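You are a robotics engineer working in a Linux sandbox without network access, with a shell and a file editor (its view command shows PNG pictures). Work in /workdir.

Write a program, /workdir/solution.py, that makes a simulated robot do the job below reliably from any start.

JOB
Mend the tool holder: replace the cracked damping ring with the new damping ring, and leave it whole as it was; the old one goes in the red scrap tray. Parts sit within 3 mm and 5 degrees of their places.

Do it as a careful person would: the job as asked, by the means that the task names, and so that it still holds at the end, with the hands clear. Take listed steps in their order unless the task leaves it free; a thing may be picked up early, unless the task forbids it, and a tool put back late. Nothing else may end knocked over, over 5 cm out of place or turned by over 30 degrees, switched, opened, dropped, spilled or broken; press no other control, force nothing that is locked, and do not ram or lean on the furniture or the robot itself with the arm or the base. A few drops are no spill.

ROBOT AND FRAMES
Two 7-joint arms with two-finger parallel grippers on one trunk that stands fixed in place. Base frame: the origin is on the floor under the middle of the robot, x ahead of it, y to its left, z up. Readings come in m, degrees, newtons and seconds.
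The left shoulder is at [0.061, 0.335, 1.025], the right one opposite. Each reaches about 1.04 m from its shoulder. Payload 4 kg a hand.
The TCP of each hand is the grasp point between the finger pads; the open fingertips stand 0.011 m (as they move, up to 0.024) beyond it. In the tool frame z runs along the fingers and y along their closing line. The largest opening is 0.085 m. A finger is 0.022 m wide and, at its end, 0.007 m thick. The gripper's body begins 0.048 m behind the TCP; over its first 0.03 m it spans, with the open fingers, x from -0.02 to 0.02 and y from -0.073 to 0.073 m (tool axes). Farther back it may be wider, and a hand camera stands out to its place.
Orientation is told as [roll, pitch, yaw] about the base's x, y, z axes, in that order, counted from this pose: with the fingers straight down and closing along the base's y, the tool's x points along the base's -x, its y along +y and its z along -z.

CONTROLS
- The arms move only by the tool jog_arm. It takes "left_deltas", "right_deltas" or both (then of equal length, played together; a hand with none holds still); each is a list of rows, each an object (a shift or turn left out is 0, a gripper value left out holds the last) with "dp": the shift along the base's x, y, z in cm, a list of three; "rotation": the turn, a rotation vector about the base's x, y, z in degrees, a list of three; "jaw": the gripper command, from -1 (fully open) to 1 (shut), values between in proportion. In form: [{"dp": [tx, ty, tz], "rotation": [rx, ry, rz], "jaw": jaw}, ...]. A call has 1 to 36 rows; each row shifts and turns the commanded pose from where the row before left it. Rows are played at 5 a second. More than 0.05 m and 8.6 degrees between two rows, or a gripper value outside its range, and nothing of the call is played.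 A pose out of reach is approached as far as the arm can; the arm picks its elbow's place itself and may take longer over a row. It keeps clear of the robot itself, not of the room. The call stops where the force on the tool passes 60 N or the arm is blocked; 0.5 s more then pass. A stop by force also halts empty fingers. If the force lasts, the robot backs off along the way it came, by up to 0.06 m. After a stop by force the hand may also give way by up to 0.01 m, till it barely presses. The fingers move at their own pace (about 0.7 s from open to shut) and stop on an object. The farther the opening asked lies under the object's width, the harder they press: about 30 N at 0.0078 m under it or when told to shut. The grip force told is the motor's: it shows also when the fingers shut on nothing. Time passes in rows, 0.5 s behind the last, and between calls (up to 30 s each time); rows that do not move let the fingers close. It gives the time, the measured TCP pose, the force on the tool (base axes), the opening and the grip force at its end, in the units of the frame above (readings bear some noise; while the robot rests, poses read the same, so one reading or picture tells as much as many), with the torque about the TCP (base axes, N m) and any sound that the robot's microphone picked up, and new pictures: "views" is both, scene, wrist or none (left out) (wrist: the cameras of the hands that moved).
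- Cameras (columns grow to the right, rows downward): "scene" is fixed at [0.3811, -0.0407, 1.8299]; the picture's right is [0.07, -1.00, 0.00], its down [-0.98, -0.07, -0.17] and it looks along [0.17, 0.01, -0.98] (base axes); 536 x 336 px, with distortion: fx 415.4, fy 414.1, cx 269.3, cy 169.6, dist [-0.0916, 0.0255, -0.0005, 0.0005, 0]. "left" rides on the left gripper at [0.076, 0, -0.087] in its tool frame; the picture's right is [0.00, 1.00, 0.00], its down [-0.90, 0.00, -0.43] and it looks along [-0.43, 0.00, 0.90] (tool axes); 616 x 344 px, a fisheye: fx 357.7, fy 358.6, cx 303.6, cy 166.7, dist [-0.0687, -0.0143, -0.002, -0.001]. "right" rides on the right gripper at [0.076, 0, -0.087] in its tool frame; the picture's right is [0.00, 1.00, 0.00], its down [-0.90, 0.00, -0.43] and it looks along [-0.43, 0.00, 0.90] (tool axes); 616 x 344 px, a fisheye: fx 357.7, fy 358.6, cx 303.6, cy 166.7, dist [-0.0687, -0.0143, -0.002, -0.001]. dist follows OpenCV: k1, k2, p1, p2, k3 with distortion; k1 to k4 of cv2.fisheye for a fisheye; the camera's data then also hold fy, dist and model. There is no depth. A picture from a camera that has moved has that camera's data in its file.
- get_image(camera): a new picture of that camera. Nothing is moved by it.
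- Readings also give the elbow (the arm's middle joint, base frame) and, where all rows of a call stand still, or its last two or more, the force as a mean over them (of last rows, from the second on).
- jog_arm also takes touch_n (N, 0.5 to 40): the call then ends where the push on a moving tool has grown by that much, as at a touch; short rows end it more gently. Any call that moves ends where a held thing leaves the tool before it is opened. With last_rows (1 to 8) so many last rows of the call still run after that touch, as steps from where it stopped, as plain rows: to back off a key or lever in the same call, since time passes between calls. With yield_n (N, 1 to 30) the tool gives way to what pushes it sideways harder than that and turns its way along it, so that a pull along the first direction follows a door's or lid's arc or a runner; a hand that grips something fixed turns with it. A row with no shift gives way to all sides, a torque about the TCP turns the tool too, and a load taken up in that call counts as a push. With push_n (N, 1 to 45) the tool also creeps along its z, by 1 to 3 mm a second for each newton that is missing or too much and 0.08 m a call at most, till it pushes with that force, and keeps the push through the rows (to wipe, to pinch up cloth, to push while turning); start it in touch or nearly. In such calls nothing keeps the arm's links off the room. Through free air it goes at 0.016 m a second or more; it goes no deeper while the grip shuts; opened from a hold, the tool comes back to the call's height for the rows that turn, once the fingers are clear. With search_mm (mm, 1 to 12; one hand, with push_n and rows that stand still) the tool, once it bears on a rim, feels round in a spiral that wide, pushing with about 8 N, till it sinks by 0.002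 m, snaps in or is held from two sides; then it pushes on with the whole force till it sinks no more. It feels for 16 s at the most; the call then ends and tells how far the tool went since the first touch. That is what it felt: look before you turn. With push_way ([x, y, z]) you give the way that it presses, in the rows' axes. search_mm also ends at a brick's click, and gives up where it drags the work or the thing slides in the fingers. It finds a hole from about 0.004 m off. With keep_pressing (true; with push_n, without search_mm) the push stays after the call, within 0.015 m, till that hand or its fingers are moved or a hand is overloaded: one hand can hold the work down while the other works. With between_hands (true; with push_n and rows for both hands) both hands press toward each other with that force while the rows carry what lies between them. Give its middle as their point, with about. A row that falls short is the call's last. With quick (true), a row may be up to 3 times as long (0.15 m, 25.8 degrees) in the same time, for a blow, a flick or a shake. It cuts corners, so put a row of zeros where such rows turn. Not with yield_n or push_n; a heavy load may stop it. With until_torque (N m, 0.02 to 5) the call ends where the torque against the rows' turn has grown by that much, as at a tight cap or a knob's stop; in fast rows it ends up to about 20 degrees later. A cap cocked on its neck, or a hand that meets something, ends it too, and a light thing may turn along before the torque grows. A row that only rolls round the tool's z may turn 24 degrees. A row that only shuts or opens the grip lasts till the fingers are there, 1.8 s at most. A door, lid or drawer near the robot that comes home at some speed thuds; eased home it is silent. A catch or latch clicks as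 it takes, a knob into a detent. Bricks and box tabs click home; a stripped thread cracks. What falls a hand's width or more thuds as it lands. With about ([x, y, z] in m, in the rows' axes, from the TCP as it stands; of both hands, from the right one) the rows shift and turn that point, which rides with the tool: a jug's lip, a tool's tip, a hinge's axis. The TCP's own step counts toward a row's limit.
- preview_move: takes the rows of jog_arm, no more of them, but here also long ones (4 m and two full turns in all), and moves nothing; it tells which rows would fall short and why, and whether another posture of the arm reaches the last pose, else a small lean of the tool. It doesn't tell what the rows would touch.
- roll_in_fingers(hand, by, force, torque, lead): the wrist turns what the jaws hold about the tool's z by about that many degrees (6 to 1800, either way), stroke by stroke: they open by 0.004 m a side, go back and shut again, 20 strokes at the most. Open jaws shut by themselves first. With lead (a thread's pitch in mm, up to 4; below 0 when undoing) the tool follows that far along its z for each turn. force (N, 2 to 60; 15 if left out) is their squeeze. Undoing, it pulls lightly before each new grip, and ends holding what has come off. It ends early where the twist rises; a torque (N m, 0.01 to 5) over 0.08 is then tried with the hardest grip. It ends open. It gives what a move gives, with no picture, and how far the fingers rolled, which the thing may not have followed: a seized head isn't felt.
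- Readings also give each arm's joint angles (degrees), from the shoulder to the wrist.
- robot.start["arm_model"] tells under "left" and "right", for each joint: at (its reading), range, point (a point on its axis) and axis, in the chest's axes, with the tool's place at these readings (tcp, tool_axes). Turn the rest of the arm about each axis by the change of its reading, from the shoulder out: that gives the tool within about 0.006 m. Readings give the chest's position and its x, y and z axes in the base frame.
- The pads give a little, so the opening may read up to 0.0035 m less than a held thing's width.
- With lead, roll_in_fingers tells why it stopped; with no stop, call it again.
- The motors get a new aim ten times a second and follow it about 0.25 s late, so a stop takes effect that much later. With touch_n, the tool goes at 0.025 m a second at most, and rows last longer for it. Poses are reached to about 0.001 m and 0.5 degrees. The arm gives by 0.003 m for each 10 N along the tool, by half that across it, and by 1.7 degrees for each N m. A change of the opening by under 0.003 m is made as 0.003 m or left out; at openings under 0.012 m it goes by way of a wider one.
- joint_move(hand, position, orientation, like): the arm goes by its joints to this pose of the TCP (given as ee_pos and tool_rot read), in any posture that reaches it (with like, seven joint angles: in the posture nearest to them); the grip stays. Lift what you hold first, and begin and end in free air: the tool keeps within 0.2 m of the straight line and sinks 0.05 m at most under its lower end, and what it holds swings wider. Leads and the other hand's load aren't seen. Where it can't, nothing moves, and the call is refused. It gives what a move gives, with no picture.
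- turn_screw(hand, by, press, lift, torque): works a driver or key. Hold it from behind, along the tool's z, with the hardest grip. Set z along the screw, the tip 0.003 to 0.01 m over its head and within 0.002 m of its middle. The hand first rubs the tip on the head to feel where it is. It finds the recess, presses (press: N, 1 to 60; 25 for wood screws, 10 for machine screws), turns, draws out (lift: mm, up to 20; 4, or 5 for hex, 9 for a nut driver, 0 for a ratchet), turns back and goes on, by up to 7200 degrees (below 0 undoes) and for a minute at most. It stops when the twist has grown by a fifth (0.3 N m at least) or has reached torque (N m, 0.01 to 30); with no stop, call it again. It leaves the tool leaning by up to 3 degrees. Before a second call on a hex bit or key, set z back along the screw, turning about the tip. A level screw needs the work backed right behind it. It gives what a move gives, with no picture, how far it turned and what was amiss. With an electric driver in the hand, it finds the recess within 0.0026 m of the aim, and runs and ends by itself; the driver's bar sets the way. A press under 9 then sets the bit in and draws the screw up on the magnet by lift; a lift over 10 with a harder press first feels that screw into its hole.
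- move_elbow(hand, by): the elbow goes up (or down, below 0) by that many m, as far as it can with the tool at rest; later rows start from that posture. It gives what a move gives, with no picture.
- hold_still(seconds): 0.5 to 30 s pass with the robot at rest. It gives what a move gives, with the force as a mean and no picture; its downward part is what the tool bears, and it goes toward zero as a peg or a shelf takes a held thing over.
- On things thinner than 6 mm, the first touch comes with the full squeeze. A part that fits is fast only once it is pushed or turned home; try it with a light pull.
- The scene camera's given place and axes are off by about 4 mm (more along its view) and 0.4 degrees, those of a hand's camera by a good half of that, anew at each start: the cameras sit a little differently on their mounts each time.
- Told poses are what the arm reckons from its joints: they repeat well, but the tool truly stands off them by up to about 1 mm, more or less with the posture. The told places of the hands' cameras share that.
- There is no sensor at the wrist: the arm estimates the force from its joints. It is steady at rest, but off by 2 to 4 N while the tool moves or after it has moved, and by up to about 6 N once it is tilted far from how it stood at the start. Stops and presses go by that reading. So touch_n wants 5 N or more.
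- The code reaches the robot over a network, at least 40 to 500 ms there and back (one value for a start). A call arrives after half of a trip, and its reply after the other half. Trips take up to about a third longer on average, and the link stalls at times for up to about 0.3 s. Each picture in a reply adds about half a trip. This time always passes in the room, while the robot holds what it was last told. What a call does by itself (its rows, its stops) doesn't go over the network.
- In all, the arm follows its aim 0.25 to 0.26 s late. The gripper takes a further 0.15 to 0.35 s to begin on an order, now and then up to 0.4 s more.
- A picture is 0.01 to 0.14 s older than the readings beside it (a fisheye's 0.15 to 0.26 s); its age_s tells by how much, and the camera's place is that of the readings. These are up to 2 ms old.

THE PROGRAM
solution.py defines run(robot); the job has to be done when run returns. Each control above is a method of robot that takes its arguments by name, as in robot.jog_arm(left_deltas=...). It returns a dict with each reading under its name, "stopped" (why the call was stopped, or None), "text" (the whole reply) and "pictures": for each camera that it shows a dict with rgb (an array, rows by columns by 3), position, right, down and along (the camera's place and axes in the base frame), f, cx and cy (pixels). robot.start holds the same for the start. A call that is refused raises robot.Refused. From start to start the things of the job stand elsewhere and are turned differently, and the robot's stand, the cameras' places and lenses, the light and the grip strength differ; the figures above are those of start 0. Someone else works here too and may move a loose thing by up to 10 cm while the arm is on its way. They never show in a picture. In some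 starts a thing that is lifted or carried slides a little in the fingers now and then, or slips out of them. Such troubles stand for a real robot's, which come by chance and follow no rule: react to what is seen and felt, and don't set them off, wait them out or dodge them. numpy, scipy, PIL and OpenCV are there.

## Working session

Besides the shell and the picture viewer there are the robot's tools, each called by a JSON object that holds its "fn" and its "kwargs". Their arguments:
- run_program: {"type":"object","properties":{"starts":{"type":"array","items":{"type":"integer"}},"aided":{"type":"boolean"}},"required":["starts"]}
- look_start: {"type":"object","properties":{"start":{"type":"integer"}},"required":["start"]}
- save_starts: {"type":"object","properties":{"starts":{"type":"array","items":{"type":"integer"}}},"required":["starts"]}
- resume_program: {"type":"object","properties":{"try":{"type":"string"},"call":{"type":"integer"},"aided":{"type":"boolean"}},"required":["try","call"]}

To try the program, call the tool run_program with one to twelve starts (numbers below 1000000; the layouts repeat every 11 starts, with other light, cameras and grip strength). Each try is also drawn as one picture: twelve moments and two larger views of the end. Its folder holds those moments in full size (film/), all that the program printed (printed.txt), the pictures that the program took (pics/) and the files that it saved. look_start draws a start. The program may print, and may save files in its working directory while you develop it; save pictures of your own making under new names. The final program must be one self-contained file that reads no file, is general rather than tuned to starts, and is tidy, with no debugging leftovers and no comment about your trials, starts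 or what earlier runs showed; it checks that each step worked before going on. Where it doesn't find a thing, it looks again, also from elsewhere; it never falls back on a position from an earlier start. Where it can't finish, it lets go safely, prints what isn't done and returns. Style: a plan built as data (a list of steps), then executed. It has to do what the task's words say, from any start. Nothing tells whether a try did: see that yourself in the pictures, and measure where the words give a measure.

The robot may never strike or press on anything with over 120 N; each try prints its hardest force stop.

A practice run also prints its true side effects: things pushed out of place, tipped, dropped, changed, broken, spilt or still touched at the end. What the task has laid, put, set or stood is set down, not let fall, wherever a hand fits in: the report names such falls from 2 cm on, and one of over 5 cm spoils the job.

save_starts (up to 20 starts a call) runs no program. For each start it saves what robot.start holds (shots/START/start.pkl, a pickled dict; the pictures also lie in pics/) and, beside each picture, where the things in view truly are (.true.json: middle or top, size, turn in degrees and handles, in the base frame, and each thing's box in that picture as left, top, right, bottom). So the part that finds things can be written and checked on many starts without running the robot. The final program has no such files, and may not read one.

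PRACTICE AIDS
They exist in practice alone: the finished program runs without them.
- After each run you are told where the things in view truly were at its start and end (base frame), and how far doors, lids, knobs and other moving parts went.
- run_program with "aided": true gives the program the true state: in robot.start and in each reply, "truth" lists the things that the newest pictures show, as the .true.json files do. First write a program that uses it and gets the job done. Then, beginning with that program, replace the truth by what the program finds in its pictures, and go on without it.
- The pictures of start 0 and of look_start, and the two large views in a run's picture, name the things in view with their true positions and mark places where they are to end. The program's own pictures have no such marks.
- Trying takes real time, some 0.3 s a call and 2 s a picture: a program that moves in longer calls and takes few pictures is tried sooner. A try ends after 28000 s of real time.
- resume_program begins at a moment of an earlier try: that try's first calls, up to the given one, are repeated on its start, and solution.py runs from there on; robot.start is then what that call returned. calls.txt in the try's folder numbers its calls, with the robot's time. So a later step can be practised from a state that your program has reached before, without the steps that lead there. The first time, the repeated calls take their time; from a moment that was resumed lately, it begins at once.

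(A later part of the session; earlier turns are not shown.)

```bash
cd /workdir && sed -n 420,800p dev/main.py
```

```text
        return "every row is in reach" in self.robot.preview_move(**{f"{self.side}_deltas": rows})["text"]

    def drawn_in(self, pose, by):
        return pose._replace(point=pose.point + by * unit((self.shoulder - pose.point) * (1 - UP)))

    def move(self, goal, pace=0.03):
        """Goes to a pose through free air and corrects what it misses by; the slower, the more exactly."""
        for _ in range(3):
            stop = self.play(self.rows([goal], pace) + [{}])
            if stop or np.linalg.norm(self.point - goal.point) < 0.12 * pace:
                return stop
        return ""

    def move_vertically(self, height, pace, **options):
        count = int(np.ceil(abs(height - self.point[2]) / pace)) or 1
        return self.play([{"dp": [0, 0, 100 * (height - self.point[2]) / count]}] * count, **options)

    def set_opening(self, opening):
        self.play([{"jaw": float(np.clip(1 - 2 * opening / 0.085, -1, 1))}])

    def push_down(self, force, **options):
        return self.play([{}] * 10, push_n=force, **options)

    def look(self):
        self.play([{}] * 2, views="wrist")
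        picture = Picture(self.reply["pictures"][self.side], self.axes @ self.camera_error)
        pad = self.reading("gripper_width") / 2
        finger = [(x, y, z) for x in (-0.012, 0.012) for y, z in ((pad, 0.018), (pad + 0.01, 0.018), (pad, -0.05), (0.075, -0.04))]
        for side in (-1, 1) * (not self.grips_something):
            picture.hide(self.point + np.array(finger) * [1, side, 1] @ self.axes.T)
        return picture

    def reaches(self, goal):
        """Whether a pose is within the arm's span and the ranges of its wrist, with the elbow up."""
        pointing = tool_axes(goal.yaw, goal.lean)[:, 2]
        arm = goal.point - WRIST * pointing - self.shoulder
        span = np.linalg.norm(arm)
        if not ARM_SPAN[0] < span < ARM_SPAN[1] or abs(wrap(goal.yaw - self.easy_yaw(goal.point))) > 136:
            return False
        droop = np.arccos((span ** 2 + FOREARM ** 2 - UPPER_ARM ** 2) / (2 * span * FOREARM))
        forearm = np.cos(droop) * unit(arm) - np.sin(droop) * unit(UP - arm * arm[2] / span ** 2)
        return np.degrees(np.arccos(forearm @ pointing)) < 112

    def stand_aside(self, x=0.30, y=0.55):
        """Goes up beside the work, elbow up and last joint in the middle of its range."""
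        point = [x, y * self.sign, 1.22]
        yaw = self.easy_yaw(point)
        posture = [-self.sign * wrap(yaw - 180), 20, 0, 75, 0, 85, 0]
        try:
            self.reply = self.robot.joint_move(hand=self.side, position=point, like=posture,
                                               orientation=[0, 0, float(wrap(yaw))])
        except self.robot.Refused:
            self.move(Reach(np.array(point), yaw, 0))


# ---------------------------------------------------------------- the job

class Job:
    SURE = {CAP: 1.0, SLEEVE: 0.8, OLD_RING: 1.5, NEW_RING: 1.5}    # least score of a true match

    def __init__(self, robot):
        self.robot = robot
        self.hands = [Hand(robot, side) for side in ("left", "right")]
        self.hand = self.hands[0]
        self.bench = self.spindle = self.tray = self.first_scene = None
        self.seen, self.clutter = np.zeros((2, *GRID.shape[:2]), bool)
        self.work_yaw = self.pressed_height = None
        self.poses = {}         # where each part was last seen
        self.held = None        # the part in the fingers
        self.in_hand = None     # its pose in the tool frame
        self.doubtful = set()   # parts that may have tumbled since
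        self.failed = []        # poses of the hand that came to nothing
        self.misses = 0         # how often the held part has missed the spindle

    # -- what lies where

    def on_spindle(self, height):
        return np.array([*self.spindle, self.bench + height])

    def threaded(self, pose):
        return apart(pose.centre, self.spindle) < 0.02 and pose.centre[2] > self.bench + 0.05

    def seated(self, part, pose):
        return (apart(pose.centre, self.spindle) < 2.5 * MM and tilt(pose.axis) < 6
                and pose.centre[2] < self.bench + part.seat + (4 if part is CAP else 2) * MM)

    def floor(self, points):
        return self.bench + TRAY_FLOOR * (beyond_rim(self.tray, points) < 0)

    def heights(self, without):
        """How high things stand on each cell of GRID."""
        rim = beyond_rim(self.tray, GRID)
        heights = np.where(rim < 0, np.where(rim > -4 * MM, TRAY_RIM, TRAY_FLOOR), 0.04 * self.clutter)
        columns = [(self.spindle, radius, top) for radius, top in HOLDER]
        for part, pose in self.poses.items():
            if part is not without:
                radius = part.radius + part.half * np.hypot(*pose.axis[:2]) / 2
                columns.append((pose.centre, radius, pose.centre[2] + stand_height(part, pose.axis) - self.bench))
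        for centre, radius, top in columns:
            heights = np.maximum(heights, top * (apart(GRID, centre) < radius))
        return (heights + self.bench).astype(np.float32)

    def scene(self):
        return Picture(self.robot.get_image(camera="scene")["pictures"]["scene"])

    def overviews(self):
        yield self.scene()
        yield self.scene()
        for hand, y in product(self.hands, (0.4, 0.2, 0.0)):
            hand.stand_aside(0.45, y)
            yield hand.look()
            hand.stand_aside()

    def read_bench(self, picture):
        """Finds tray and holder in an overview; the tray's apparent size gives the bench's height."""
        guess = picture.eye[2] - (0.4 if picture.fisheye else 0.9)
        for patch in picture.patches(RED, guess):
            size = np.sqrt(patch.area / TRAY_SIDES.prod())
            if not (0.7 < size < 1.4 and np.allclose(patch.sides / size, TRAY_SIDES, rtol=0.1)):
                continue
            self.bench = picture.eye[2] - (picture.eye[2] - guess) / size - TRAY_RIM
            plates = [plate for plate in picture.patches(GREEN, self.bench + 0.008, bridge=0.02)
                      if np.allclose(plate.sides, PLATE_SIDE, rtol=0.2)]
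            if plates and self.note_tray(picture):
                self.spindle = min(plates, key=lambda plate: apart(plate.centre, self.tray.centre)).centre
                return True
        return False

    def note_tray(self, picture):
        for patch in picture.patches(RED, self.bench + 0.8 * TRAY_RIM):
            if np.allclose(patch.sides, TRAY_SIDES, atol=0.012):
                self.tray = patch
                return True
        return False

    def note_new_ring(self, picture):
        """Keeps track of the new ring while it lies on the bench."""
        tinted, covered = picture.flat(picture.tinted(ORANGE), self.bench + 2 * NEW_RING.half)
        radii = apart(GRID[:21, :21], GRID[10, 10])
        wall, hole = abs(radii - 0.02) < 3 * MM, radii < 8 * MM
        likeness = cv2.filter2D(tinted * covered, -1, wall / wall.sum() - hole / hole.sum())
        likeness[apart(GRID, self.spindle) > 0.3] = 0
        if likeness.max() > 0.65:
            centre = GRID.reshape(-1, 2)[likeness.argmax()]
            self.poses[NEW_RING] = Pose(np.array([*centre, self.bench + NEW_RING.half]), UP)

    def map_clutter(self, picture):
        """Marks what isn't bare mat, holder, tray or new ring."""
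        self.note_new_ring(picture)
        image = picture.layers[:len(picture.layers) // 2] if picture.fisheye else picture.layers
        flat, shown = picture.flat(image, self.bench)
        levels = np.clip(128 + 100 * flat, 0, 255).astype(np.uint8)
        odd = np.any(cv2.GaussianBlur(cv2.absdiff(levels, cv2.medianBlur(levels, 91)), (0, 0), 2) > [19, 9, 9], axis=2)
        odd &= apart(GRID, self.spindle) > 0.08
        if NEW_RING in self.poses:
            odd &= apart(GRID, self.poses[NEW_RING].centre) > 0.042
        for height in np.linspace(0, NOSE, 12):
            sight = GRID + (picture.eye[:2] - GRID) * height / (picture.eye[2] - self.bench)
            shown &= apart(sight, self.spindle) > 0.04
            if height < TRAY_RIM:
                odd &= beyond_rim(self.tray, sight) > 0.02
        odd = cv2.morphologyEx((odd & shown).astype(np.uint8), cv2.MORPH_OPEN, disc(5 * MM))
        self.clutter |= cv2.morphologyEx(odd, cv2.MORPH_CLOSE, disc(0.025)) > 0
        self.seen |= shown

    def guesses(self, part, around, reach, step, lifts):
        """Poses to search, on the spindle and on the bench round a point, with axes `step` degrees apart."""
        axes = []
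        for angle in range(0, 91 if part.tint else 181, step):
            count = max(1, round(360 / step * np.sin(np.radians(angle))))
            axes += [Rotation.from_euler("yz", [angle, 360 * i / count], degrees=True).apply(UP) for i in range(count)]
        spots = around[:2] + np.array(list(product(np.arange(-reach, reach, 4 * MM), repeat=2)))
        spots = spots[apart(spots, around) < reach]
        off = apart(spots, self.spindle)
        under = np.max([self.floor(spots)] + [self.bench + top * (off < radius) for radius, top in HOLDER], axis=0)
        hung = [self.on_spindle(height) for height in np.arange(part.seat, NOSE + 0.025, 3 * MM)]
        centres = [np.vstack([np.c_[spots, under + lift + stand_height(part, axis)] for lift in lifts] + hung) for axis in axes]
        return np.vstack(centres), np.repeat(axes, len(centres[0]), axis=0)

    def oddness(self, part, centres, axes):
        """A penalty for poses in which a part wouldn't rest by itself, or would lie in another thing."""
        hovering = centres[:, 2] - self.floor(centres) - stand_height(part, axes.T)
        askew = apart(axes, UP) / 0.2
        lying = abs(hovering) / 0.012 + np.minimum(askew, abs(axes[:, 2]) / 0.2)
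        threaded = apart(centres, self.spindle) / 0.008 + askew
        odd = np.minimum(np.minimum(lying, threaded), 1)
        for other, pose in self.poses.items():
            if other is not part:
                odd += 2 * (np.linalg.norm(centres - pose.centre, axis=1) < 0.012)
        return 0.3 * self.SURE[part] * odd + 100 * np.maximum(-hovering - 3 * MM, 0)

    def matcher(self, part, *pictures):
        return Matcher(part, pictures, self.on_spindle(NOSE), self.oddness)

    def accept(self, matcher, score, pose):
        """A match sharpened by what the part must be resting on, or None if it is too weak."""
        part = matcher.part
        on_end = abs(pose.axis[2])          # a part on its side shows fewer lines
        if score < self.SURE[part] * (1.4 if self.clutter[cell(pose.centre)] else 0.55 + 0.45 * on_end):
            return None
        if part.tint and pose.axis[2] < 0:
            pose = Pose(pose.centre, -pose.axis)
        if self.threaded(pose):
            if apart(pose.centre, self.spindle) < 5 * MM and (tilt(pose.axis) < 5 or pose.centre[2] < self.bench + 0.092):
                return matcher.refine(Pose(np.array([*self.spindle, pose.centre[2]]), UP), UP * 3 * MM, 0)[1]
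            return pose
        rest = self.floor(pose.centre) + part.half
        if on_end > np.cos(np.radians(7)) and pose.centre[2] < rest + 3 * MM:
            level = Pose(np.array([*pose.centre[:2], rest]), UP * np.sign(pose.axis[2]))
            return matcher.refine(level, (1 - UP) * 2.5 * MM, 0)[1]
        return pose

    def recognise(self, part, picture, trust=1.0):
        """A part's pose if the picture shows it about where it was last seen, else None."""
        matcher = self.matcher(part, picture)
        score, pose = matcher.refine(self.poses[part], 3 * MM, 3)
        return self.accept(matcher, trust * score, pose)

    def inspect(self, part, point):
        """The pose of a part near a point, however it lies, from two views; or None."""
        first = self.view(point, bearing(self.spindle - point[:2]) if apart(point, self.spindle) > 0.03 else self.work_yaw)
        second = self.view(point, self.hand.yaw - np.copysign(90, wrap(self.hand.yaw - self.work_yaw)))
        matcher = self.matcher(part, first, second)
        return self.accept(matcher, *matcher.search(*self.guesses(part, point, 0.024, 18, (0, 0.008)))[0])

    def look_for(self, part, point, yaw):
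        picture = self.view(point, yaw)
        if part in self.poses and part not in self.doubtful:
            pose = self.recognise(part, picture)
            if pose and slant(pose.axis) < 1.5:
                return pose
        tried = []
        for score, rough in self.matcher(part, picture).search(*self.guesses(part, point, 0.1, 45, (0,))):
            if score > 0.55 * self.SURE[part] and len(tried) < 2 and np.all(apart(tried or [[9, 9]], rough.centre) > 0.02):
                tried.append(rough.centre[:2])
                pose = self.inspect(part, rough.centre)
                if pose:
                    return pose
        return None

    def changes(self, part):
        """Where the bench differs from its first picture, the likeliest place for that part first."""
        self.withdraw()
        self.hand.stand_aside()
        (before, covered), (now, _) = (picture.flat(picture.blurred(None, 1.2)[..., :3], self.bench + 0.01)
                                       for picture in (self.first_scene, self.scene()))
        others = [pose.centre for other, pose in self.poses.items() if other is not part] + [self.spindle]
        spots = [patch.centre for patch in find_patches(covered & (np.linalg.norm(now - before, axis=2) > 0.2), 8 * MM)
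                 if 0.012 < patch.sides[1] < 0.12 and apart(patch.centre, self.spindle) < 0.55
                 and min(apart(patch.centre, other) for other in others) > 0.025]
        last = self.poses[part].centre if part in self.poses else self.spindle
        return sorted(spots, key=lambda spot: apart(spot, last))[:5]

    def places_to_look(self, part):
        """Yields (point, yaw of the hand): its last place, changes on the bench, all round the holder."""
        if part in self.poses:
            yield self.poses[part].centre, self.work_yaw
        for spot in self.changes(part):
            yield spot, bearing(self.spindle - spot)
        for twist in (0, 120, -120):
            yield self.spindle, self.work_yaw + twist
        yield self.tray.centre, self.work_yaw
        for angle in np.arange(6) * np.pi / 3:
            yield self.spindle + 0.16 * np.array([np.cos(angle), np.sin(angle)]), self.work_yaw

    def locate(self, part):
        for point, yaw in self.places_to_look(part):
            try:
                pose = self.look_for(part, point, yaw)
            except Mishap:
                continue
            if pose:
                self.poses[part] = pose
                self.doubtful.discard(part)
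                self.clutter &= apart(GRID, pose.centre) > part.radius
                return pose
        raise Unfinished(f"the {part.name} is nowhere to be seen")

    def locate_tray(self):
        """Looks at the tray from in front of it, where nothing in the hand hides it."""
        for twist in (0, 60, -60):
            yaw = self.work_yaw + twist
            if self.note_tray(self.view(self.tray.centre - 0.035 * tool_axes(yaw, 0)[:2, 0], yaw)):
                return
        self.withdraw()
        self.move_safely(Reach(self.on_spindle(0.2) + [-0.2, 0.3 * self.hand.sign, 0], self.work_yaw, 0))
        if not self.note_tray(self.scene()):
            raise Mishap("the tray is out of sight")

    # -- ways and grasps

    def clear_height(self):
        """The TCP's height at which fingers and load pass over the holder."""
        below = FINGER_TIP
        if self.held:
            centre, axis = self.load()
            below = max(below, self.hand.point[2] - centre[2] + stand_height(self.held, axis))
        tops = [pose.centre[2] + stand_height(part, pose.axis) for part, pose in self.poses.items()]
        return max([self.bench + NOSE, *tops]) + (0.02 if self.held else 0.01) + below

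    def choose(self, options, opening, without=None):
        """Of (cost, Reach, later Reaches) tuples, the cheapest Reach that is in range and clear of other things."""
        heights, points, top = self.heights(without), hand_points(opening), self.clear_height()
        near, wide = cv2.dilate(heights, disc(2 * MM)), cv2.dilate(heights, disc(12 * MM))

        def risk(goal):
            if not (self.hand.reaches(goal) and self.hand.reaches(at_height(goal, max(goal.point[2], top)))):
                return np.inf
            cloud = goal.point + points @ tool_axes(goal.yaw, goal.lean).T
            hits, grazes = (np.sum(cloud[:, 2] < tops[cell(cloud)]) for tops in (near, wide))
            failures = sum(apart(other.point, goal.point) < 0.015 and abs(wrap(other.yaw - goal.yaw)) < 25
                           and abs(other.lean - goal.lean) < 12 for other in self.failed)
            return 150 * np.sqrt(hits) + 15 * np.sqrt(grazes) + 120 * failures

        lowest, best = np.inf, None
        for cost, *goals in sorted(options, key=lambda option: option[0]):
            for goal in goals:
                cost += risk(goal) if cost < lowest else 0
            if cost < lowest:
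                lowest, best = cost, goals[0]
        if best is None:
            raise Mishap("no pose is within reach")
        return best

    def has_grip(self):
        """Whether the fingers press on something other than the bare spindle."""
        hand = self.hand
        astride = apart(hand.point, self.spindle) < 0.02 and hand.point[2] < self.bench + NOSE + 0.01
        return hand.grips_something and not (astride and hand.reading("gripper_width") < 0.034)

    def check_stop(self, stop):
        """Raises if a move was stopped for anything but the load sliding in the fingers."""
        hand, part = self.hand, self.held
        blocked = stop and "left the tool" not in stop
        if part and (stop or not self.has_grip()):
            hand.play([{}] * 4)
            load = self.load()
            at_spindle = apart(load.centre, self.spindle) < 0.03
            if not self.has_grip():
                hand.set_opening(2 * part.radius + 0.016)
                under = self.bench + NOSE if at_spindle else self.floor(load.centre)
                self.held, self.poses[part] = None, Pose(np.array([*load.centre[:2], under + part.half]), UP)
                self.doubtful.add(part)
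                raise Mishap(f"the {part.name} slipped out")
            if blocked and at_spindle and load.centre[2] < self.bench + NOSE + part.half:
                self.let_go()
                raise Mishap(f"the {part.name} sticks on the spindle")
        if blocked:
            raise Mishap("the hand met something")

    def move_safely(self, goal, pace=0.03):
        for _ in range(4):
            stop = self.hand.move(goal, pace)
            self.check_stop(stop)
            if not stop:
                return

    def rise(self, height=None, pace=0.015):
        for _ in range(4):
            goal = self.clear_height() if height is None else height
            if self.hand.point[2] < goal - 2 * MM:
                self.check_stop(self.hand.move_vertically(goal, pace))

    def travel(self, goal):
        """Goes up, across and down to a pose; nearer the shoulder where the wrist needs that to turn."""
        self.rise()
        hand, above = self.hand, at_height(goal, max(self.clear_height(), goal.point[2]))
        for by in np.arange(0, 0.21, 0.04):
            way = [hand.drawn_in(hand.pose, by), hand.drawn_in(above, by)] * bool(by) + [above]
            if hand.can_follow(way + [goal]):
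                break
        else:
            self.failed.append(goal)
            raise Mishap("a pose is out of reach")
        for pose in way:
            self.move_safely(pose)
        if goal.point[2] < above.point[2]:
            self.move_safely(goal, 0.02)

    def withdraw(self):
        """Goes up and a little toward the shoulder."""
```

```bash
cd /workdir && sed -n 800,1140p dev/main.py
```

```text
        """Goes up and a little toward the shoulder."""
        self.rise()
        point = at_height(self.hand.drawn_in(self.hand.pose, 0.08), self.bench + 0.22).point
        self.travel(self.choose([(lean, Reach(point, self.hand.easy_yaw(point), lean)) for lean in range(0, 61, 10)], 0.085))

    def view(self, point, yaw, height=NOSE + 0.04):
        """A picture from straight above a point."""
        self.rise()
        if not self.held and self.hand.reading("gripper_width") < 0.06:
            self.hand.set_opening(0.075)
        heights = [self.clear_height()] * bool(self.held) or [self.bench + height, self.bench + height + 0.04]
        self.travel(self.choose([(abs(turn) + 3 * lean + 1000 * z, Reach(np.array([*point[:2], z]), yaw + turn, lean))
                                 for turn, lean, z in product(range(-180, 180, 15), range(0, 51, 10), heights)], 0.075))
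        return self.hand.look()

    def off_the_floor(self, goal, spot):
        """Raises a Reach till the fingertips stay over the mat or the tray's floor."""
        lean = np.radians(goal.lean)
        return at_height(goal, max(goal.point[2], self.floor(spot) + 0.023 * np.cos(lean) + 0.011 * abs(np.sin(lean))))

    def grasp(self, part, pose, yaw, lean, flat_lean):
        """The Reach that takes a part; `flat_lean` is the hand's lean while the part lies flat on the mat."""
        if abs(lean) < 5 and tilt(pose.axis) < 8:
            point = pose.centre + part.depth * UP
        else:
            point = pose.centre - tool_axes(yaw, lean) @ [5 * MM * np.clip(flat_lean / 25, -1, 1), 0, 0.016]
        return self.off_the_floor(Reach(point, yaw, lean), pose.centre)

    def choose_grasp(self, part, pose, opening):
        """Yaw, lean and flat lean of a grasp from which the part can be stood up, or else be laid on its side."""
        if self.threaded(pose) and tilt(pose.axis) < 8:
            return self.work_yaw, 0, 0
        yaws = [self.work_yaw + turn for turn in range(-180, 180, 15)]
        yaws += [bearing(pose.axis), bearing(pose.axis) + 180]
        options, grasps = [], {}
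        for yaw, lean in product(yaws, range(-50, 51, 5)):
            forward, sideways, _ = tool_axes(yaw, 0).T @ pose.axis * [-1, 1, 1]
            tipped = np.degrees(np.arctan2(forward, pose.axis[2]))
            if abs(sideways) > 0.45:
                continue
            if abs(tipped) > 125:
                flat_lean, next_lean = lean, wrap(lean - tipped + 90 * np.sign(lean or 1))
            else:
                flat_lean = next_lean = lean - tipped
            if part is OLD_RING and abs(tipped) < 30:
                next_lean = 0
            goal = self.grasp(part, pose, yaw, lean, flat_lean)
            cost = 0.3 * abs(wrap(yaw - self.work_yaw)) + 500 * abs(sideways) + 60 * (lean != 0)
            options.append((cost + (lean ** 2 + next_lean ** 2) / 12 + 150 * (abs(next_lean) > 62), goal))
            grasps[yaw, lean] = flat_lean
        goal = self.choose(options, opening, part)
        return goal.yaw, goal.lean, grasps[goal.yaw, goal.lean]

    def take(self, part):
        """Takes a part that has just been located, and lifts it clear."""
        hand, pose = self.hand, self.poses[part]
        opening = 2 * part.radius + 0.018
        angles = self.choose_grasp(part, pose, opening)
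        goal = self.grasp(part, pose, *angles)
        self.failed.append(goal)
        self.doubtful.add(part)
        hand.set_opening(opening)
        if not self.threaded(pose):
            self.travel(at_height(goal, goal.point[2] + 0.05))
            closer = self.recognise(part, hand.look(), trust=1.5)
            if closer is None or apart(closer.centre, pose.centre) > 0.008:
                raise Mishap(f"the {part.name} has moved")
            if abs(closer.axis[2]) > 0.999:
                pose = self.poses[part] = closer
                goal = self.grasp(part, pose, *angles)
        self.move_safely(at_height(goal, hand.point[2]), 0.01)
        if hand.move_vertically(goal.point[2], 0.005, touch_n=9) and hand.point[2] > goal.point[2] + 6 * MM:
            raise Mishap("the fingers met something")
        hand.set_opening(part.grip)
        hand.play([{}] * 4)
        if not self.has_grip():
            hand.set_opening(opening)
            raise Mishap(f"the fingers missed the {part.name}")
        self.held, self.in_hand = part, Pose(hand.axes.T @ (pose.centre - hand.point), hand.axes.T @ pose.axis)
        self.misses = 0
        del self.poses[part]
        if slant(pose.axis) > 8 and not self.threaded(pose):        # it leant on something
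            self.clutter |= apart(GRID, pose.centre) < part.radius
        self.rise(hand.point[2] + 0.012, 0.004)
        self.failed.pop()
        self.doubtful.discard(part)
        self.rise(pace=0.005 if self.threaded(pose) else 0.015)

    def examine_load(self):
        """Measures how the held part sits in the fingers, and returns the picture."""
        hand, part = self.hand, self.held
        picture = hand.look()
        self.check_stop("")
        if part is not OLD_RING:
            width = hand.reading("gripper_width") + PAD_GIVE
            narrowed = max(0, 1 - width / (2 * part.radius)) if part is not SLEEVE else 0
            squash = hand.axes @ np.diag([1 + 0.15 * narrowed, 1 - narrowed, 1]) @ hand.axes.T
            matcher = Matcher(part, [picture], squash=squash)
            score, pose = max((matcher.refine(self.load(), *doubt) for doubt in ((1.5 * MM, 2), (5 * MM, 10))),
                              key=lambda match: match[0])
            if score > 0.8 * self.SURE[part]:
                self.in_hand = Pose(hand.axes.T @ (pose.centre - hand.point) * [1, 0, 1], hand.axes.T @ pose.axis)
        return picture

    def load(self):
        """The held part's pose."""
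        return Pose(self.hand.point + self.hand.axes @ self.in_hand.centre, self.hand.axes @ self.in_hand.axis)

    def upright_lean(self):
        """The lean of the hand that stands the held part upright."""
        x, _, z = self.in_hand.axis
        lean = np.degrees(np.arctan2(x, -z))
        return lean if abs(lean) > 3 else 0

    def holding_at(self, centre, yaw, lean):
        return Reach(centre - tool_axes(yaw, lean) @ self.in_hand.centre, yaw, lean)

    def let_go(self):
        part, self.held = self.held, None
        self.poses[part] = self.load()
        self.hand.set_opening(2 * part.radius + 0.016)
        self.rise()

    def choose_placing(self, spots):
        """A Reach that rests the held part on one of (cost, spot): upright, or else on its side for a new grasp."""
        part, lean, options = self.held, self.upright_lean(), []
        side = np.sign(lean) * (abs(lean) > 72)
        lean = np.clip(wrap(lean - 90 * side), -50, 50)
        for turn, (cost, spot) in product(range(-180, 180, 20), spots):
            yaw = self.work_yaw + turn
            axis = tool_axes(yaw, lean) @ self.in_hand.axis
            rest = Pose(np.array([*spot, self.floor(spot) + stand_height(part, axis)]), axis)
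            goal = self.off_the_floor(self.holding_at(rest.centre, yaw, lean), spot)
            later = [self.grasp(part, rest, yaw, -45 * side, 45 * side)] if side else []
            options.append((cost + 0.6 * abs(turn) + 60 * (turn != 0), goal, *later))
        return self.choose(options, 2 * part.radius + 0.018, part)

    def free_spots(self):
        """(cost, spot) for roomy places on the mat, away from the bench's edge and near the holder."""
        free = self.seen & (self.heights(self.held) < self.bench + MM) & ~cv2.dilate(np.uint8(self.clutter), disc(0.015))
        room = cv2.distanceTransform(free, cv2.DIST_L2, 5)[::5, ::5] * CELL
        spots = GRID[::5, ::5]
        forward = (self.spindle - spots) @ unit(self.spindle)
        cost = 1000 * apart(spots, self.spindle) + 4000 * np.maximum(0.065 - room, 0) + 3000 * np.maximum(forward - 0.04, 0)
        usable = (forward < 0.08) & (room > self.held.radius + 0.005) & (apart(spots, self.hand.shoulder) < 0.65)
        return sorted(zip(cost[usable], spots[usable]), key=lambda pair: pair[0])[:250]

    def set_down(self, goal):
        self.travel(at_height(goal, goal.point[2] + 0.018))
        stop = self.hand.move_vertically(goal.point[2] - MM, 0.004, touch_n=6)
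        if "left the tool" in stop:
            self.check_stop(stop)
            self.hand.move_vertically(goal.point[2] - MM, 0.004, touch_n=6)
        self.let_go()

    def put_on_mat(self):
        self.examine_load()
        for _ in range(3):
            goal = self.choose_placing(self.free_spots())
            self.travel(at_height(goal, self.clear_height()))
            picture = self.examine_load()
            if self.held is NEW_RING or NEW_RING in self.poses and self.threaded(self.poses[NEW_RING]):
                break
            self.note_new_ring(picture)
            if NEW_RING not in self.poses or apart(self.poses[NEW_RING].centre, goal.point) > 0.07:
                break
        spot = goal.point + tool_axes(goal.yaw, goal.lean) @ self.in_hand.centre
        self.set_down(self.choose_placing([(0, spot[:2])]))

    def put_in_tray(self):
        self.locate_tray()
        self.set_down(self.choose_placing([(0, self.tray.centre)]))

    def put_on_spindle(self):
        """Threads the held part onto the spindle; one held askew is first stood on the mat."""
        hand, part = self.hand, self.held
        aside = AIMS[self.misses % len(AIMS)] * MM * tool_axes(self.work_yaw, 0)[:, 0]
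        self.examine_load()
        for gap in (0.022, 0.008, 0.003):
            lean = self.upright_lean()
            entry = self.holding_at(self.on_spindle(NOSE + gap + part.half) + aside, self.work_yaw, lean)
            if abs(lean) > 15 or not hand.reaches(entry):
                return self.put_on_mat()
            if gap > 0.02:
                self.travel(entry)
            else:
                self.move_safely(entry, 0.005)
            if gap > 0.005:
                self.examine_load()
        home = self.holding_at(self.on_spindle(part.seat + (2.5 if part is CAP else 0.5) * MM), self.work_yaw, lean)
        stop = hand.move_vertically(home.point[2], 0.003, touch_n=12 if part is NEW_RING else 7)
        if stop and hand.point[2] > entry.point[2] - 7 * MM and hand.grips_something:
            hand.push_down(8, search_mm=5)
            if hand.point[2] > entry.point[2] - 6 * MM:
                self.misses += 1
                self.check_stop("")
                raise Mishap(f"the {part.name} doesn't go onto the spindle")
        if hand.point[2] > home.point[2] + 1.5 * MM and hand.grips_something:
            hand.move_vertically(home.point[2], 0.003, touch_n=12)
        self.let_go()

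    def push_along_spindle(self, part):
        """Pushes down a part that hangs on the spindle, with a finger on each side of it."""
        hand, pose = self.hand, self.poses[part]
        yaw = bearing(pose.axis) + 90 if tilt(pose.axis) > 5 else self.work_yaw
        yaw = self.work_yaw + (yaw - self.work_yaw + 90) % 180 - 90
        top = max(pose.centre[2] + stand_height(part, pose.axis), self.bench + NOSE)
        hand.set_opening(0.036)
        self.travel(Reach(np.array([*self.spindle, max(self.clear_height(), top + FINGER_TIP + 0.005)]), yaw, 0))
        hand.move_vertically(self.bench + part.seat + part.half + FINGER_TIP + MM, 0.004, touch_n=18)
        self.rise(top + FINGER_TIP + 0.01)

    def press_cap(self, force, lowest):
        """Presses on the cap with the fingertips, from a touch or from `lowest`; returns the TCP's height under 20 N."""
        hand = self.hand
        self.travel(Reach(self.on_spindle(CAP.seat + CAP.half + FINGER_TIP + 0.014), self.work_yaw, 0))
        hand.set_opening(0.02)
        hand.move_vertically(lowest, 0.002, touch_n=6)
        hand.push_down(force)
        hand.push_down(20)
        height = hand.point[2]
        hand.move_vertically(height + 0.015, 0.01)
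        return height

    def repeat(self, part, is_done, deliver):
        """Looks at a part and carries it on, till it is where it belongs."""
        for _ in range(TRIES):
            try:
                if not self.held:
                    pose = self.locate(part)
                    if is_done(pose):
                        return
                    hangs = self.threaded(pose) and not self.seated(part, pose)
                    if hangs and (part.tint or part is SLEEVE and tilt(pose.axis) < 8):
                        self.push_along_spindle(part)
                        continue
                    self.take(part)
                deliver()
            except Mishap as mishap:
                print(f"  {mishap}; trying again")
        raise Unfinished(f"the {part.name} isn't in its place after {TRIES} tries")

    # -- the steps of the plan

    def survey(self):
        for hand in self.hands:
            hand.stand_aside()
        self.first_scene = self.scene()
        picture = next((picture for picture in self.overviews() if self.read_bench(picture)), None)
        if picture is None:
            raise Unfinished("the holder or the tray is nowhere to be seen")
        self.map_clutter(picture)
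        self.hand = min(self.hands, key=lambda hand: apart(hand.shoulder, self.spindle))
        self.work_yaw = self.hand.easy_yaw(self.on_spindle(0))

    def measure_spindle(self):
        """Finds the spindle's axis, and the error of the camera's mount from views with the hand turned."""
        hand = self.hand
        guesses = np.array(list(product(*[np.arange(-0.032, 0.033, 0.004)] * 2, np.arange(-0.04, 0.041, 0.01))))
        for twist in (0, 60, -60):
            matcher = Matcher(CAP, [self.view(self.spindle, self.work_yaw + twist, 0.2)])
            score, pose = matcher.search(self.on_spindle(CAP.seat) + guesses, np.tile(UP, (len(guesses), 1)))[0]
            if score > self.SURE[CAP] and tilt(pose.axis) < 10:
                break
        else:
            raise Unfinished("the dust cap isn't on the holder")
        self.spindle, self.bench = pose.centre[:2], pose.centre[2] - CAP.seat
        views = []
        for twist in (90, -90, 0, 60, -60, 120, -120):
            picture = self.view(self.spindle, self.work_yaw + twist)
            matcher = Matcher(CAP, [picture])
            score, pose = max((matcher.refine(Pose(self.on_spindle(CAP.seat), UP), spread, 0) for spread in (4 * MM, 8 * MM)),
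                              key=lambda match: match[0])
            self.map_clutter(picture)
            if score > self.SURE[CAP]:
                views.append((hand.axes, pose.centre))
            if len(views) == 3:
                break
        else:
            raise Unfinished("the dust cap can't be measured")
        equations = np.vstack([np.c_[np.eye(3, 2), -axes] for axes, _ in views])
        seen = np.concatenate([centre for _, centre in views])
        self.spindle = np.linalg.lstsq(equations, seen, rcond=None)[0][:2]
        self.pressed_height = self.press_cap(20, self.bench + CAP.seat + 0.015)
        self.bench = self.pressed_height - FINGER_TIP - CAP.half - CAP.seat
        solution = np.linalg.lstsq(equations, seen - np.tile(UP * (self.bench + CAP.seat), 3), rcond=None)[0]
        self.spindle, hand.camera_error = solution[:2], solution[2:]
        self.poses.update({part: Pose(self.on_spindle(part.seat), UP) for part in (OLD_RING, SLEEVE, CAP)})

    def park(self, part):
        self.repeat(part, lambda pose: tilt(pose.axis) < 8 and apart(pose.centre, self.spindle) > 0.08
                    and beyond_rim(self.tray, pose.centre) > 0, self.put_on_mat)

    def scrap(self, part):
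        def lies_in_tray(pose):
            if self.threaded(pose):
                return False
            self.locate_tray()
            return beyond_rim(self.tray, pose.centre) < -0.02 and tilt(pose.axis) < 12
        self.repeat(part, lies_in_tray, self.put_in_tray)

    def fit(self, part):
        self.repeat(part, lambda pose: self.seated(part, pose), self.put_on_spindle)

    def press_home(self, part):
        """Presses till the cap has snapped in, or stands as low as it did before it was taken off."""
        for force in (20, 28, 35):
            gap = self.press_cap(force, self.pressed_height + 4 * MM) - self.pressed_height
            self.fit(part)
            if gap < (2.5 if "snap" in self.hand.last_sound else 0.6) * MM:
                return
        raise Unfinished(f"the {part.name} doesn't snap home")

    def clear_away(self):
        """Sets down what is held and takes the hand away from the work."""
        for _ in range(3):
            try:
                if self.held:
                    self.put_on_mat()
                if self.work_yaw is not None:
                    self.withdraw()
                return
            except (Mishap, self.robot.Refused) as trouble:
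                print(f"  {trouble}")


def run(robot):
    job = Job(robot)
    for number, (words, step, *arguments) in enumerate(PLAN):
        try:
            getattr(job, step)(*arguments)
        except (Unfinished, Mishap, robot.Refused) as trouble:
            print(f"Stopped: {trouble}. Not done: " + "; ".join(words for words, *_ in PLAN[number:]) + ".")
            break
    else:
        print("The holder is mended and the cracked ring is in the scrap tray.")
    job.clear_away()
```

```bash
cd /workdir && cat dev/lg.sh dev/ev.sh dev/fmt.sh; grep -n "!!" runs/042_start22/log.txt | head -20; grep -n "!!" runs/042_start43/log.txt | head -20; grep -n "!!" runs/042_start48/log.txt | head
```

```text
# usage: lg.sh run from to  (call numbers)
awk -v a=$2 -v b=$3 '{n=$1+0; if($3=="jog"||$3=="joi"||$3=="hol")c=n} c>=a&&c<=b' /workdir/runs/$1/log.txt | sed 's/  */ /g;s/\[ /[/g;s/\. / /g;s/\.\]/]/g;s/-0 /0 /g;s/ jog//;s/the force on the tool changed by as much/TOUCH/;'"s/{'views': 'wrist'}/V/;s/'touch_n': /t/" | cut -c1-150
# events only: ev.sh run part-word
grep -E "FAULT|SEARCH|INSPECT|REC|CHANGES|HELD|!!|== |T $2" /workdir/runs/$1/log.txt | sh /workdir/dev/fmt.sh | awk '{ if ($1=="T") {last=$0} else { if (last) print last; last=""; print } }'
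sed 's/  */ /g;s/\[ /[/g;s/\. / /g;s/\.\]/]/g;s/-0 /0 /g;s/ jog//;s/the force on the tool changed by as much/TOUCH/;'"s/{'views': 'wrist'}/V/;s/'touch_n': /t/" | cut -c1-150
38:!! FAULT dust cap 3 6
43:!!   the dust cap slipped out; trying again
94:!! FAULT cracked ring 0 4
97:!! FAULT cracked ring 3 16
102:!!   the cracked ring slipped out; trying again
136:!! FAULT cracked ring 7 16
143:!!   the hand met something; trying again
147:!!   the hand met something; trying again
151:!!   the hand met something; trying again
153:!!   a pose is out of reach; trying again
155:!!   a pose is out of reach; trying again
157:!!   a pose is out of reach; trying again
159:!!   a pose is out of reach; trying again
161:!!   a pose is out of reach; trying again
163:!!   a pose is out of reach; trying again
165:!!   a pose is out of reach; trying again
167:!!   a pose is out of reach; trying again
169:!!   a pose is out of reach; trying again
171:!!   a pose is out of reach; trying again
173:!!   a pose is out of reach; trying again
43:!! FAULT dust cap 2 8
48:!!   the dust cap slipped out; trying again
101:!! FAULT cracked ring 0 4
109:!!   the cracked ring slipped out; trying again
141:!! FAULT cracked ring 1 4
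149:!!   the cracked ring slipped out; trying again
208:!! Stopped: the cracked ring is nowhere to be seen. Not done: put the cracked ring in the scrap tray; fit the new ring; fit the locking sleeve; fit the dust cap; press the dust cap home; see that the cracked ring is still in the tray.
34:!! FAULT dust cap 0 5
39:!!   the dust cap slipped out; trying again
68:!! FAULT dust cap 0 6
73:!!   the dust cap slipped out; trying again
94:!! FAULT dust cap 0 4
107:!! FAULT dust cap 1 4
111:!!   the dust cap slipped out; trying again
128:!!   the dust cap has moved; trying again
178:!! Stopped: the dust cap is nowhere to be seen. Not done: take off the dust cap; take off the locking sleeve; put the cracked ring in the scrap tray; fit the new ring; fit the locking sleeve; fit the dust cap; press the dust cap home; see that the cracked ring is still in the tray.
```

```bash
cd /workdir && sed -n 85,158p runs/042_start22/log.txt | sh dev/fmt.sh; tail -8 runs/042_start22/log.txt | sh dev/fmt.sh
```

```text
 61 150.8 [619.2 -60.1 1009.4] [0 0 -154] F [-1 1 1] w 68.0 gf 0.0 
 62 151.9 [619.1 -60.1 1009.3] [0 0 -154] F [-1 1 0] w 68.0 gf 0.2 V 
 REC cracked ring [2.31, 2.26] [619.2 -60 908.9] tilt 0 dir 0 ERR [-0.8 0 -3.1] ttilt 0
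== take cracked ring
 63 153.9 [619.1 -60.1 1009.2] [0 0 -154] F [-1 1 0] w 65.3 gf 0.1 
 64 155.0 [619 -59.9 1009.2] [0 0 -154] F [-1 1 1] w 65.3 gf 0.0 
 65 159.3 [619.1 -59.8 923.5] [0 0 -154] F [0 1 2] w 65.3 gf 0.1 {t9} 
 66 161.3 [619 -59.5 923.4] [0 0 -154] F [0 1 1] w 47.6 gf 21.6 
 67 162.8 [619 -59.5 923.4] [0 0 -154] F [-1 1 1] w 47.6 gf 21.8 
!! FAULT cracked ring 0 4
 69 166.0 [619.4 -59.5 935.2] [0 0 -154] F [0 4 1] w 47.9 gf 22.3 the held thing left the tool 
 70 167.5 [619.3 -59.5 935.3] [0 0 -154] F [0 4 1] w 47.9 gf 22.1 
!! FAULT cracked ring 3 16
 72 171.1 [619.5 -59.2 968.8] [0 0 -154] F [1 3 2] w 29.9 gf 21.9 the held thing left the tool 
 T cracked damping ring [0.62, -0.06, 0.925] yaw -89.0 tilt 4
 73 172.6 [619.5 -59.3 968.8] [0 0 -154] F [1 3 2] w 29.9 gf 21.5 
 74 173.9 [619.2 -60.3 969.1] [0 0 -154] F [1 1 2] w 64.8 gf 0.0 
!! the cracked ring slipped out; trying again
 75 175.4 [619.5 -60 1015.7] [0 0 -154] F [0 1 1] w 64.8 gf 0.1 
 76 176.8 [619.5 -60.2 1015.4] [0 0 -154] F [0 1 1] w 64.8 gf 0.0 
 77 177.9 [619.6 -59.2 1008.5] [0 0 -154] F [-1 2 1] w 64.8 gf 0.0 
 78 178.9 [619.6 -59.1 1008.7] [0 0 -154] F [-1 2 1] w 64.8 gf 0.1 V 
 SEARCH cracked ring 1 2.27@619,-60,924/1 2.27@619,-60,924/1 2.27@619,-60,924/1 2.27@619,-60,924/1
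 79 183.4 [620.1 -59.6 1015.9] [0 0 -154] F [1 1 1] w 64.8 gf 0.0 
 80 184.8 [619.3 -59.1 1015.3] [0 0 -154] F [1 1 1] w 64.8 gf 0.1 
 81 185.8 [618.4 -59.9 1009.2] [0 0 -154] F [-1 2 0] w 64.8 gf 0.1 
 82 186.9 [618.5 -60 1008.9] [0 0 -154] F [-1 2 0] w 64.8 gf 0.1 V 
 83 187.9 [618 -59.7 1015.9] [0 0 -154] F [1 3 -1] w 64.8 gf 0.0 
 84 191.5 [619.7 -60.1 1015.6] [0 0 116] F [1 1 2] w 64.8 gf 0.0 
 85 192.6 [618.6 -59.7 1008.9] [0 0 116] F [2 2 2] w 64.8 gf 0.0 
 86 193.7 [618.6 -59.4 1009.3] [0 0 116] F [2 2 2] w 64.8 gf 0.1 V 
 SEARCH cracked ring 2 2.32@619,-60,925/0 2.32@619,-60,925/0 2.32@619,-60,925/0 2.32@619,-60,925/1
 INSPECT cracked ring [619.2 -60 924.1] tilt 0 dir 0 ERR [-0.8 0 -0.9] ttilt 4
== push_along_spindle cracked ring
 87 201.4 [618.6 -59.4 1009.2] [0 0 116] F [2 2 2] w 35.5 gf 0.1 
 88 204.8 [618.8 -59.2 1001.4] [0 0 -154] F [0 1 0] w 35.5 gf 0.0 
 89 208.5 [619.1 -59.9 942.6] [0 0 -154] F [0 -1 2] w 35.5 gf 0.1 {t18} 
 T cracked damping ring [0.62, -0.06, 0.912] yaw -90.0 tilt 0
 90 210.0 [619 -58.8 1003.2] [0 0 -154] F [1 2 2] w 35.5 gf 0.2 
 91 211.5 [619.3 -59 1003.4] [0 0 -154] F [0 2 2] w 75.7 gf 0.0 
 92 212.8 [618.8 -60.2 1008.7] [0 0 -154] F [-1 2 1] w 75.7 gf 0.1 
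 93 213.9 [618.8 -60.2 1008.5] [0 0 -154] F [-1 2 1] w 75.7 gf 0.0 V 
 REC cracked ring [2.31, 2.18] [619.2 -60 909.6] tilt 0 dir 0 ERR [-0.8 0 -2.4] ttilt 0
== take cracked ring
 94 215.8 [618.8 -60.2 1008.6] [0 0 -154] F [-1 2 1] w 65.6 gf 0.1 
 95 216.9 [619.8 -60.7 1008.5] [0 0 -154] F [0 1 1] w 65.6 gf 0.1 
 96 221.2 [619.5 -60.5 921.9] [0 0 -154] F [1 2 2] w 65.6 gf 0.1 {t9} 
 97 223.3 [618.9 -59.8 922.3] [0 0 -154] F [0 1 1] w 47.6 gf 22.1 
 98 224.8 [618.9 -59.8 922.3] [0 0 -154] F [0 1 1] w 47.6 gf 21.9 
 99 226.2 [619.3 -59.6 933.9] [0 0 -154] F [0 3 0] w 47.6 gf 21.4 
 T cracked damping ring [0.62, -0.06, 0.923] yaw -90.0 tilt 0
!! FAULT cracked ring 7 16
101 231.1 [618.8 -59.6 988.1] [0 0 -154] F [0 3 2] w 24.8 gf 21.8 the held thing left the tool 
 T cracked damping ring [0.62, -0.06, 0.912] yaw -90.0 tilt 0
102 232.6 [618.8 -59.6 988.1] [0 0 -154] F [0 3 2] w 24.8 gf 21.8 
103 234.2 [619.4 -59.4 988.1] [0 -2 -154] F [3 6 -16] w 24.8 gf 21.7 
104 236.4 [620.1 -58.7 988.2] [0 -3 -154] F [0 2 2] w 24.8 gf 21.8 the arm was blocked (hand on something o 
105 237.9 [620.1 -58.7 988.2] [0 -4 -154] F [1 0 2] w 24.8 gf 21.9 
!! the hand met something; trying again
106 239.0 [620.6 -58.5 988.2] [0 -5 -154] F [5 3 -16] w 24.8 gf 22.1 
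107 240.6 [621.1 -58.6 988.2] [0 -7 -154] F [-2 0 1] w 24.8 gf 21.6 the arm was blocked (hand on something o 
108 242.1 [621.1 -58.6 988.2] [0 -7 -154] F [0 0 1] w 24.8 gf 21.9 
!! the hand met something; trying again
109 243.1 [622 -58 988] [0 -9 -154] F [5 2 -14] w 24.8 gf 22.0 
110 244.8 [622.4 -57.7 988.1] [-1 -11 -154] F [-4 1 1] w 24.8 gf 21.4 the arm was blocked (hand on something o 
111 246.3 [622.4 -57.7 988.1] [-1 -11 -154] F [-2 2 1] w 24.8 gf 22.2 
!! the hand met something; trying again
112 247.1 [622.5 -57.7 988.1] [0 -11 -154] F [0 4 -12] w 24.8 gf 21.7 SHORT
!! a pose is out of reach; trying again
113 248.0 [622.4 -57.7 988.1] [-1 -11 -154] F [3 6 -14] w 24.8 gf 22.0 SHORT
!! a pose is out of reach; trying again
114 248.9 [622.5 -57.7 988.1] [-1 -11 -154] F [6 6 -14] w 24.8 gf 21.8 SHORT
!! a pose is out of reach; trying again
115 249.8 [622.4 -57.7 988.1] [0 -11 -154] F [9 7 -15] w 24.8 gf 21.9 SHORT
125 260.7 [622.4 -57.7 988.2] [0 -11 -154] F [4 2 -9] w 24.8 gf 22.1 V 
 HELD cracked ring [] [0.2 0.3 12.7] lean 0 [620.5 -58.9 975.7] tilt 11 dir 25 ERR [0.5 1.1 63.7] ttilt 0
126 261.9 [622.3 -57.7 988.2] [0 -10 -154] F [7 4 -10] w 24.8 gf 22.1 SHORT
!! a pose is out of reach
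127 263.0 [622.3 -57.7 988.3] [0 -10 -154] F [8 4 -9] w 24.8 gf 22.0 V 
 HELD cracked ring [] [0.2 0.3 12.7] lean 0 [620.5 -58.9 975.8] tilt 11 dir 25 ERR [0.5 1.1 63.8] ttilt 0
128 264.3 [622.3 -57.7 988.3] [0 -11 -154] F [7 4 -10] w 24.8 gf 21.5 SHORT
!! a pose is out of reach
```

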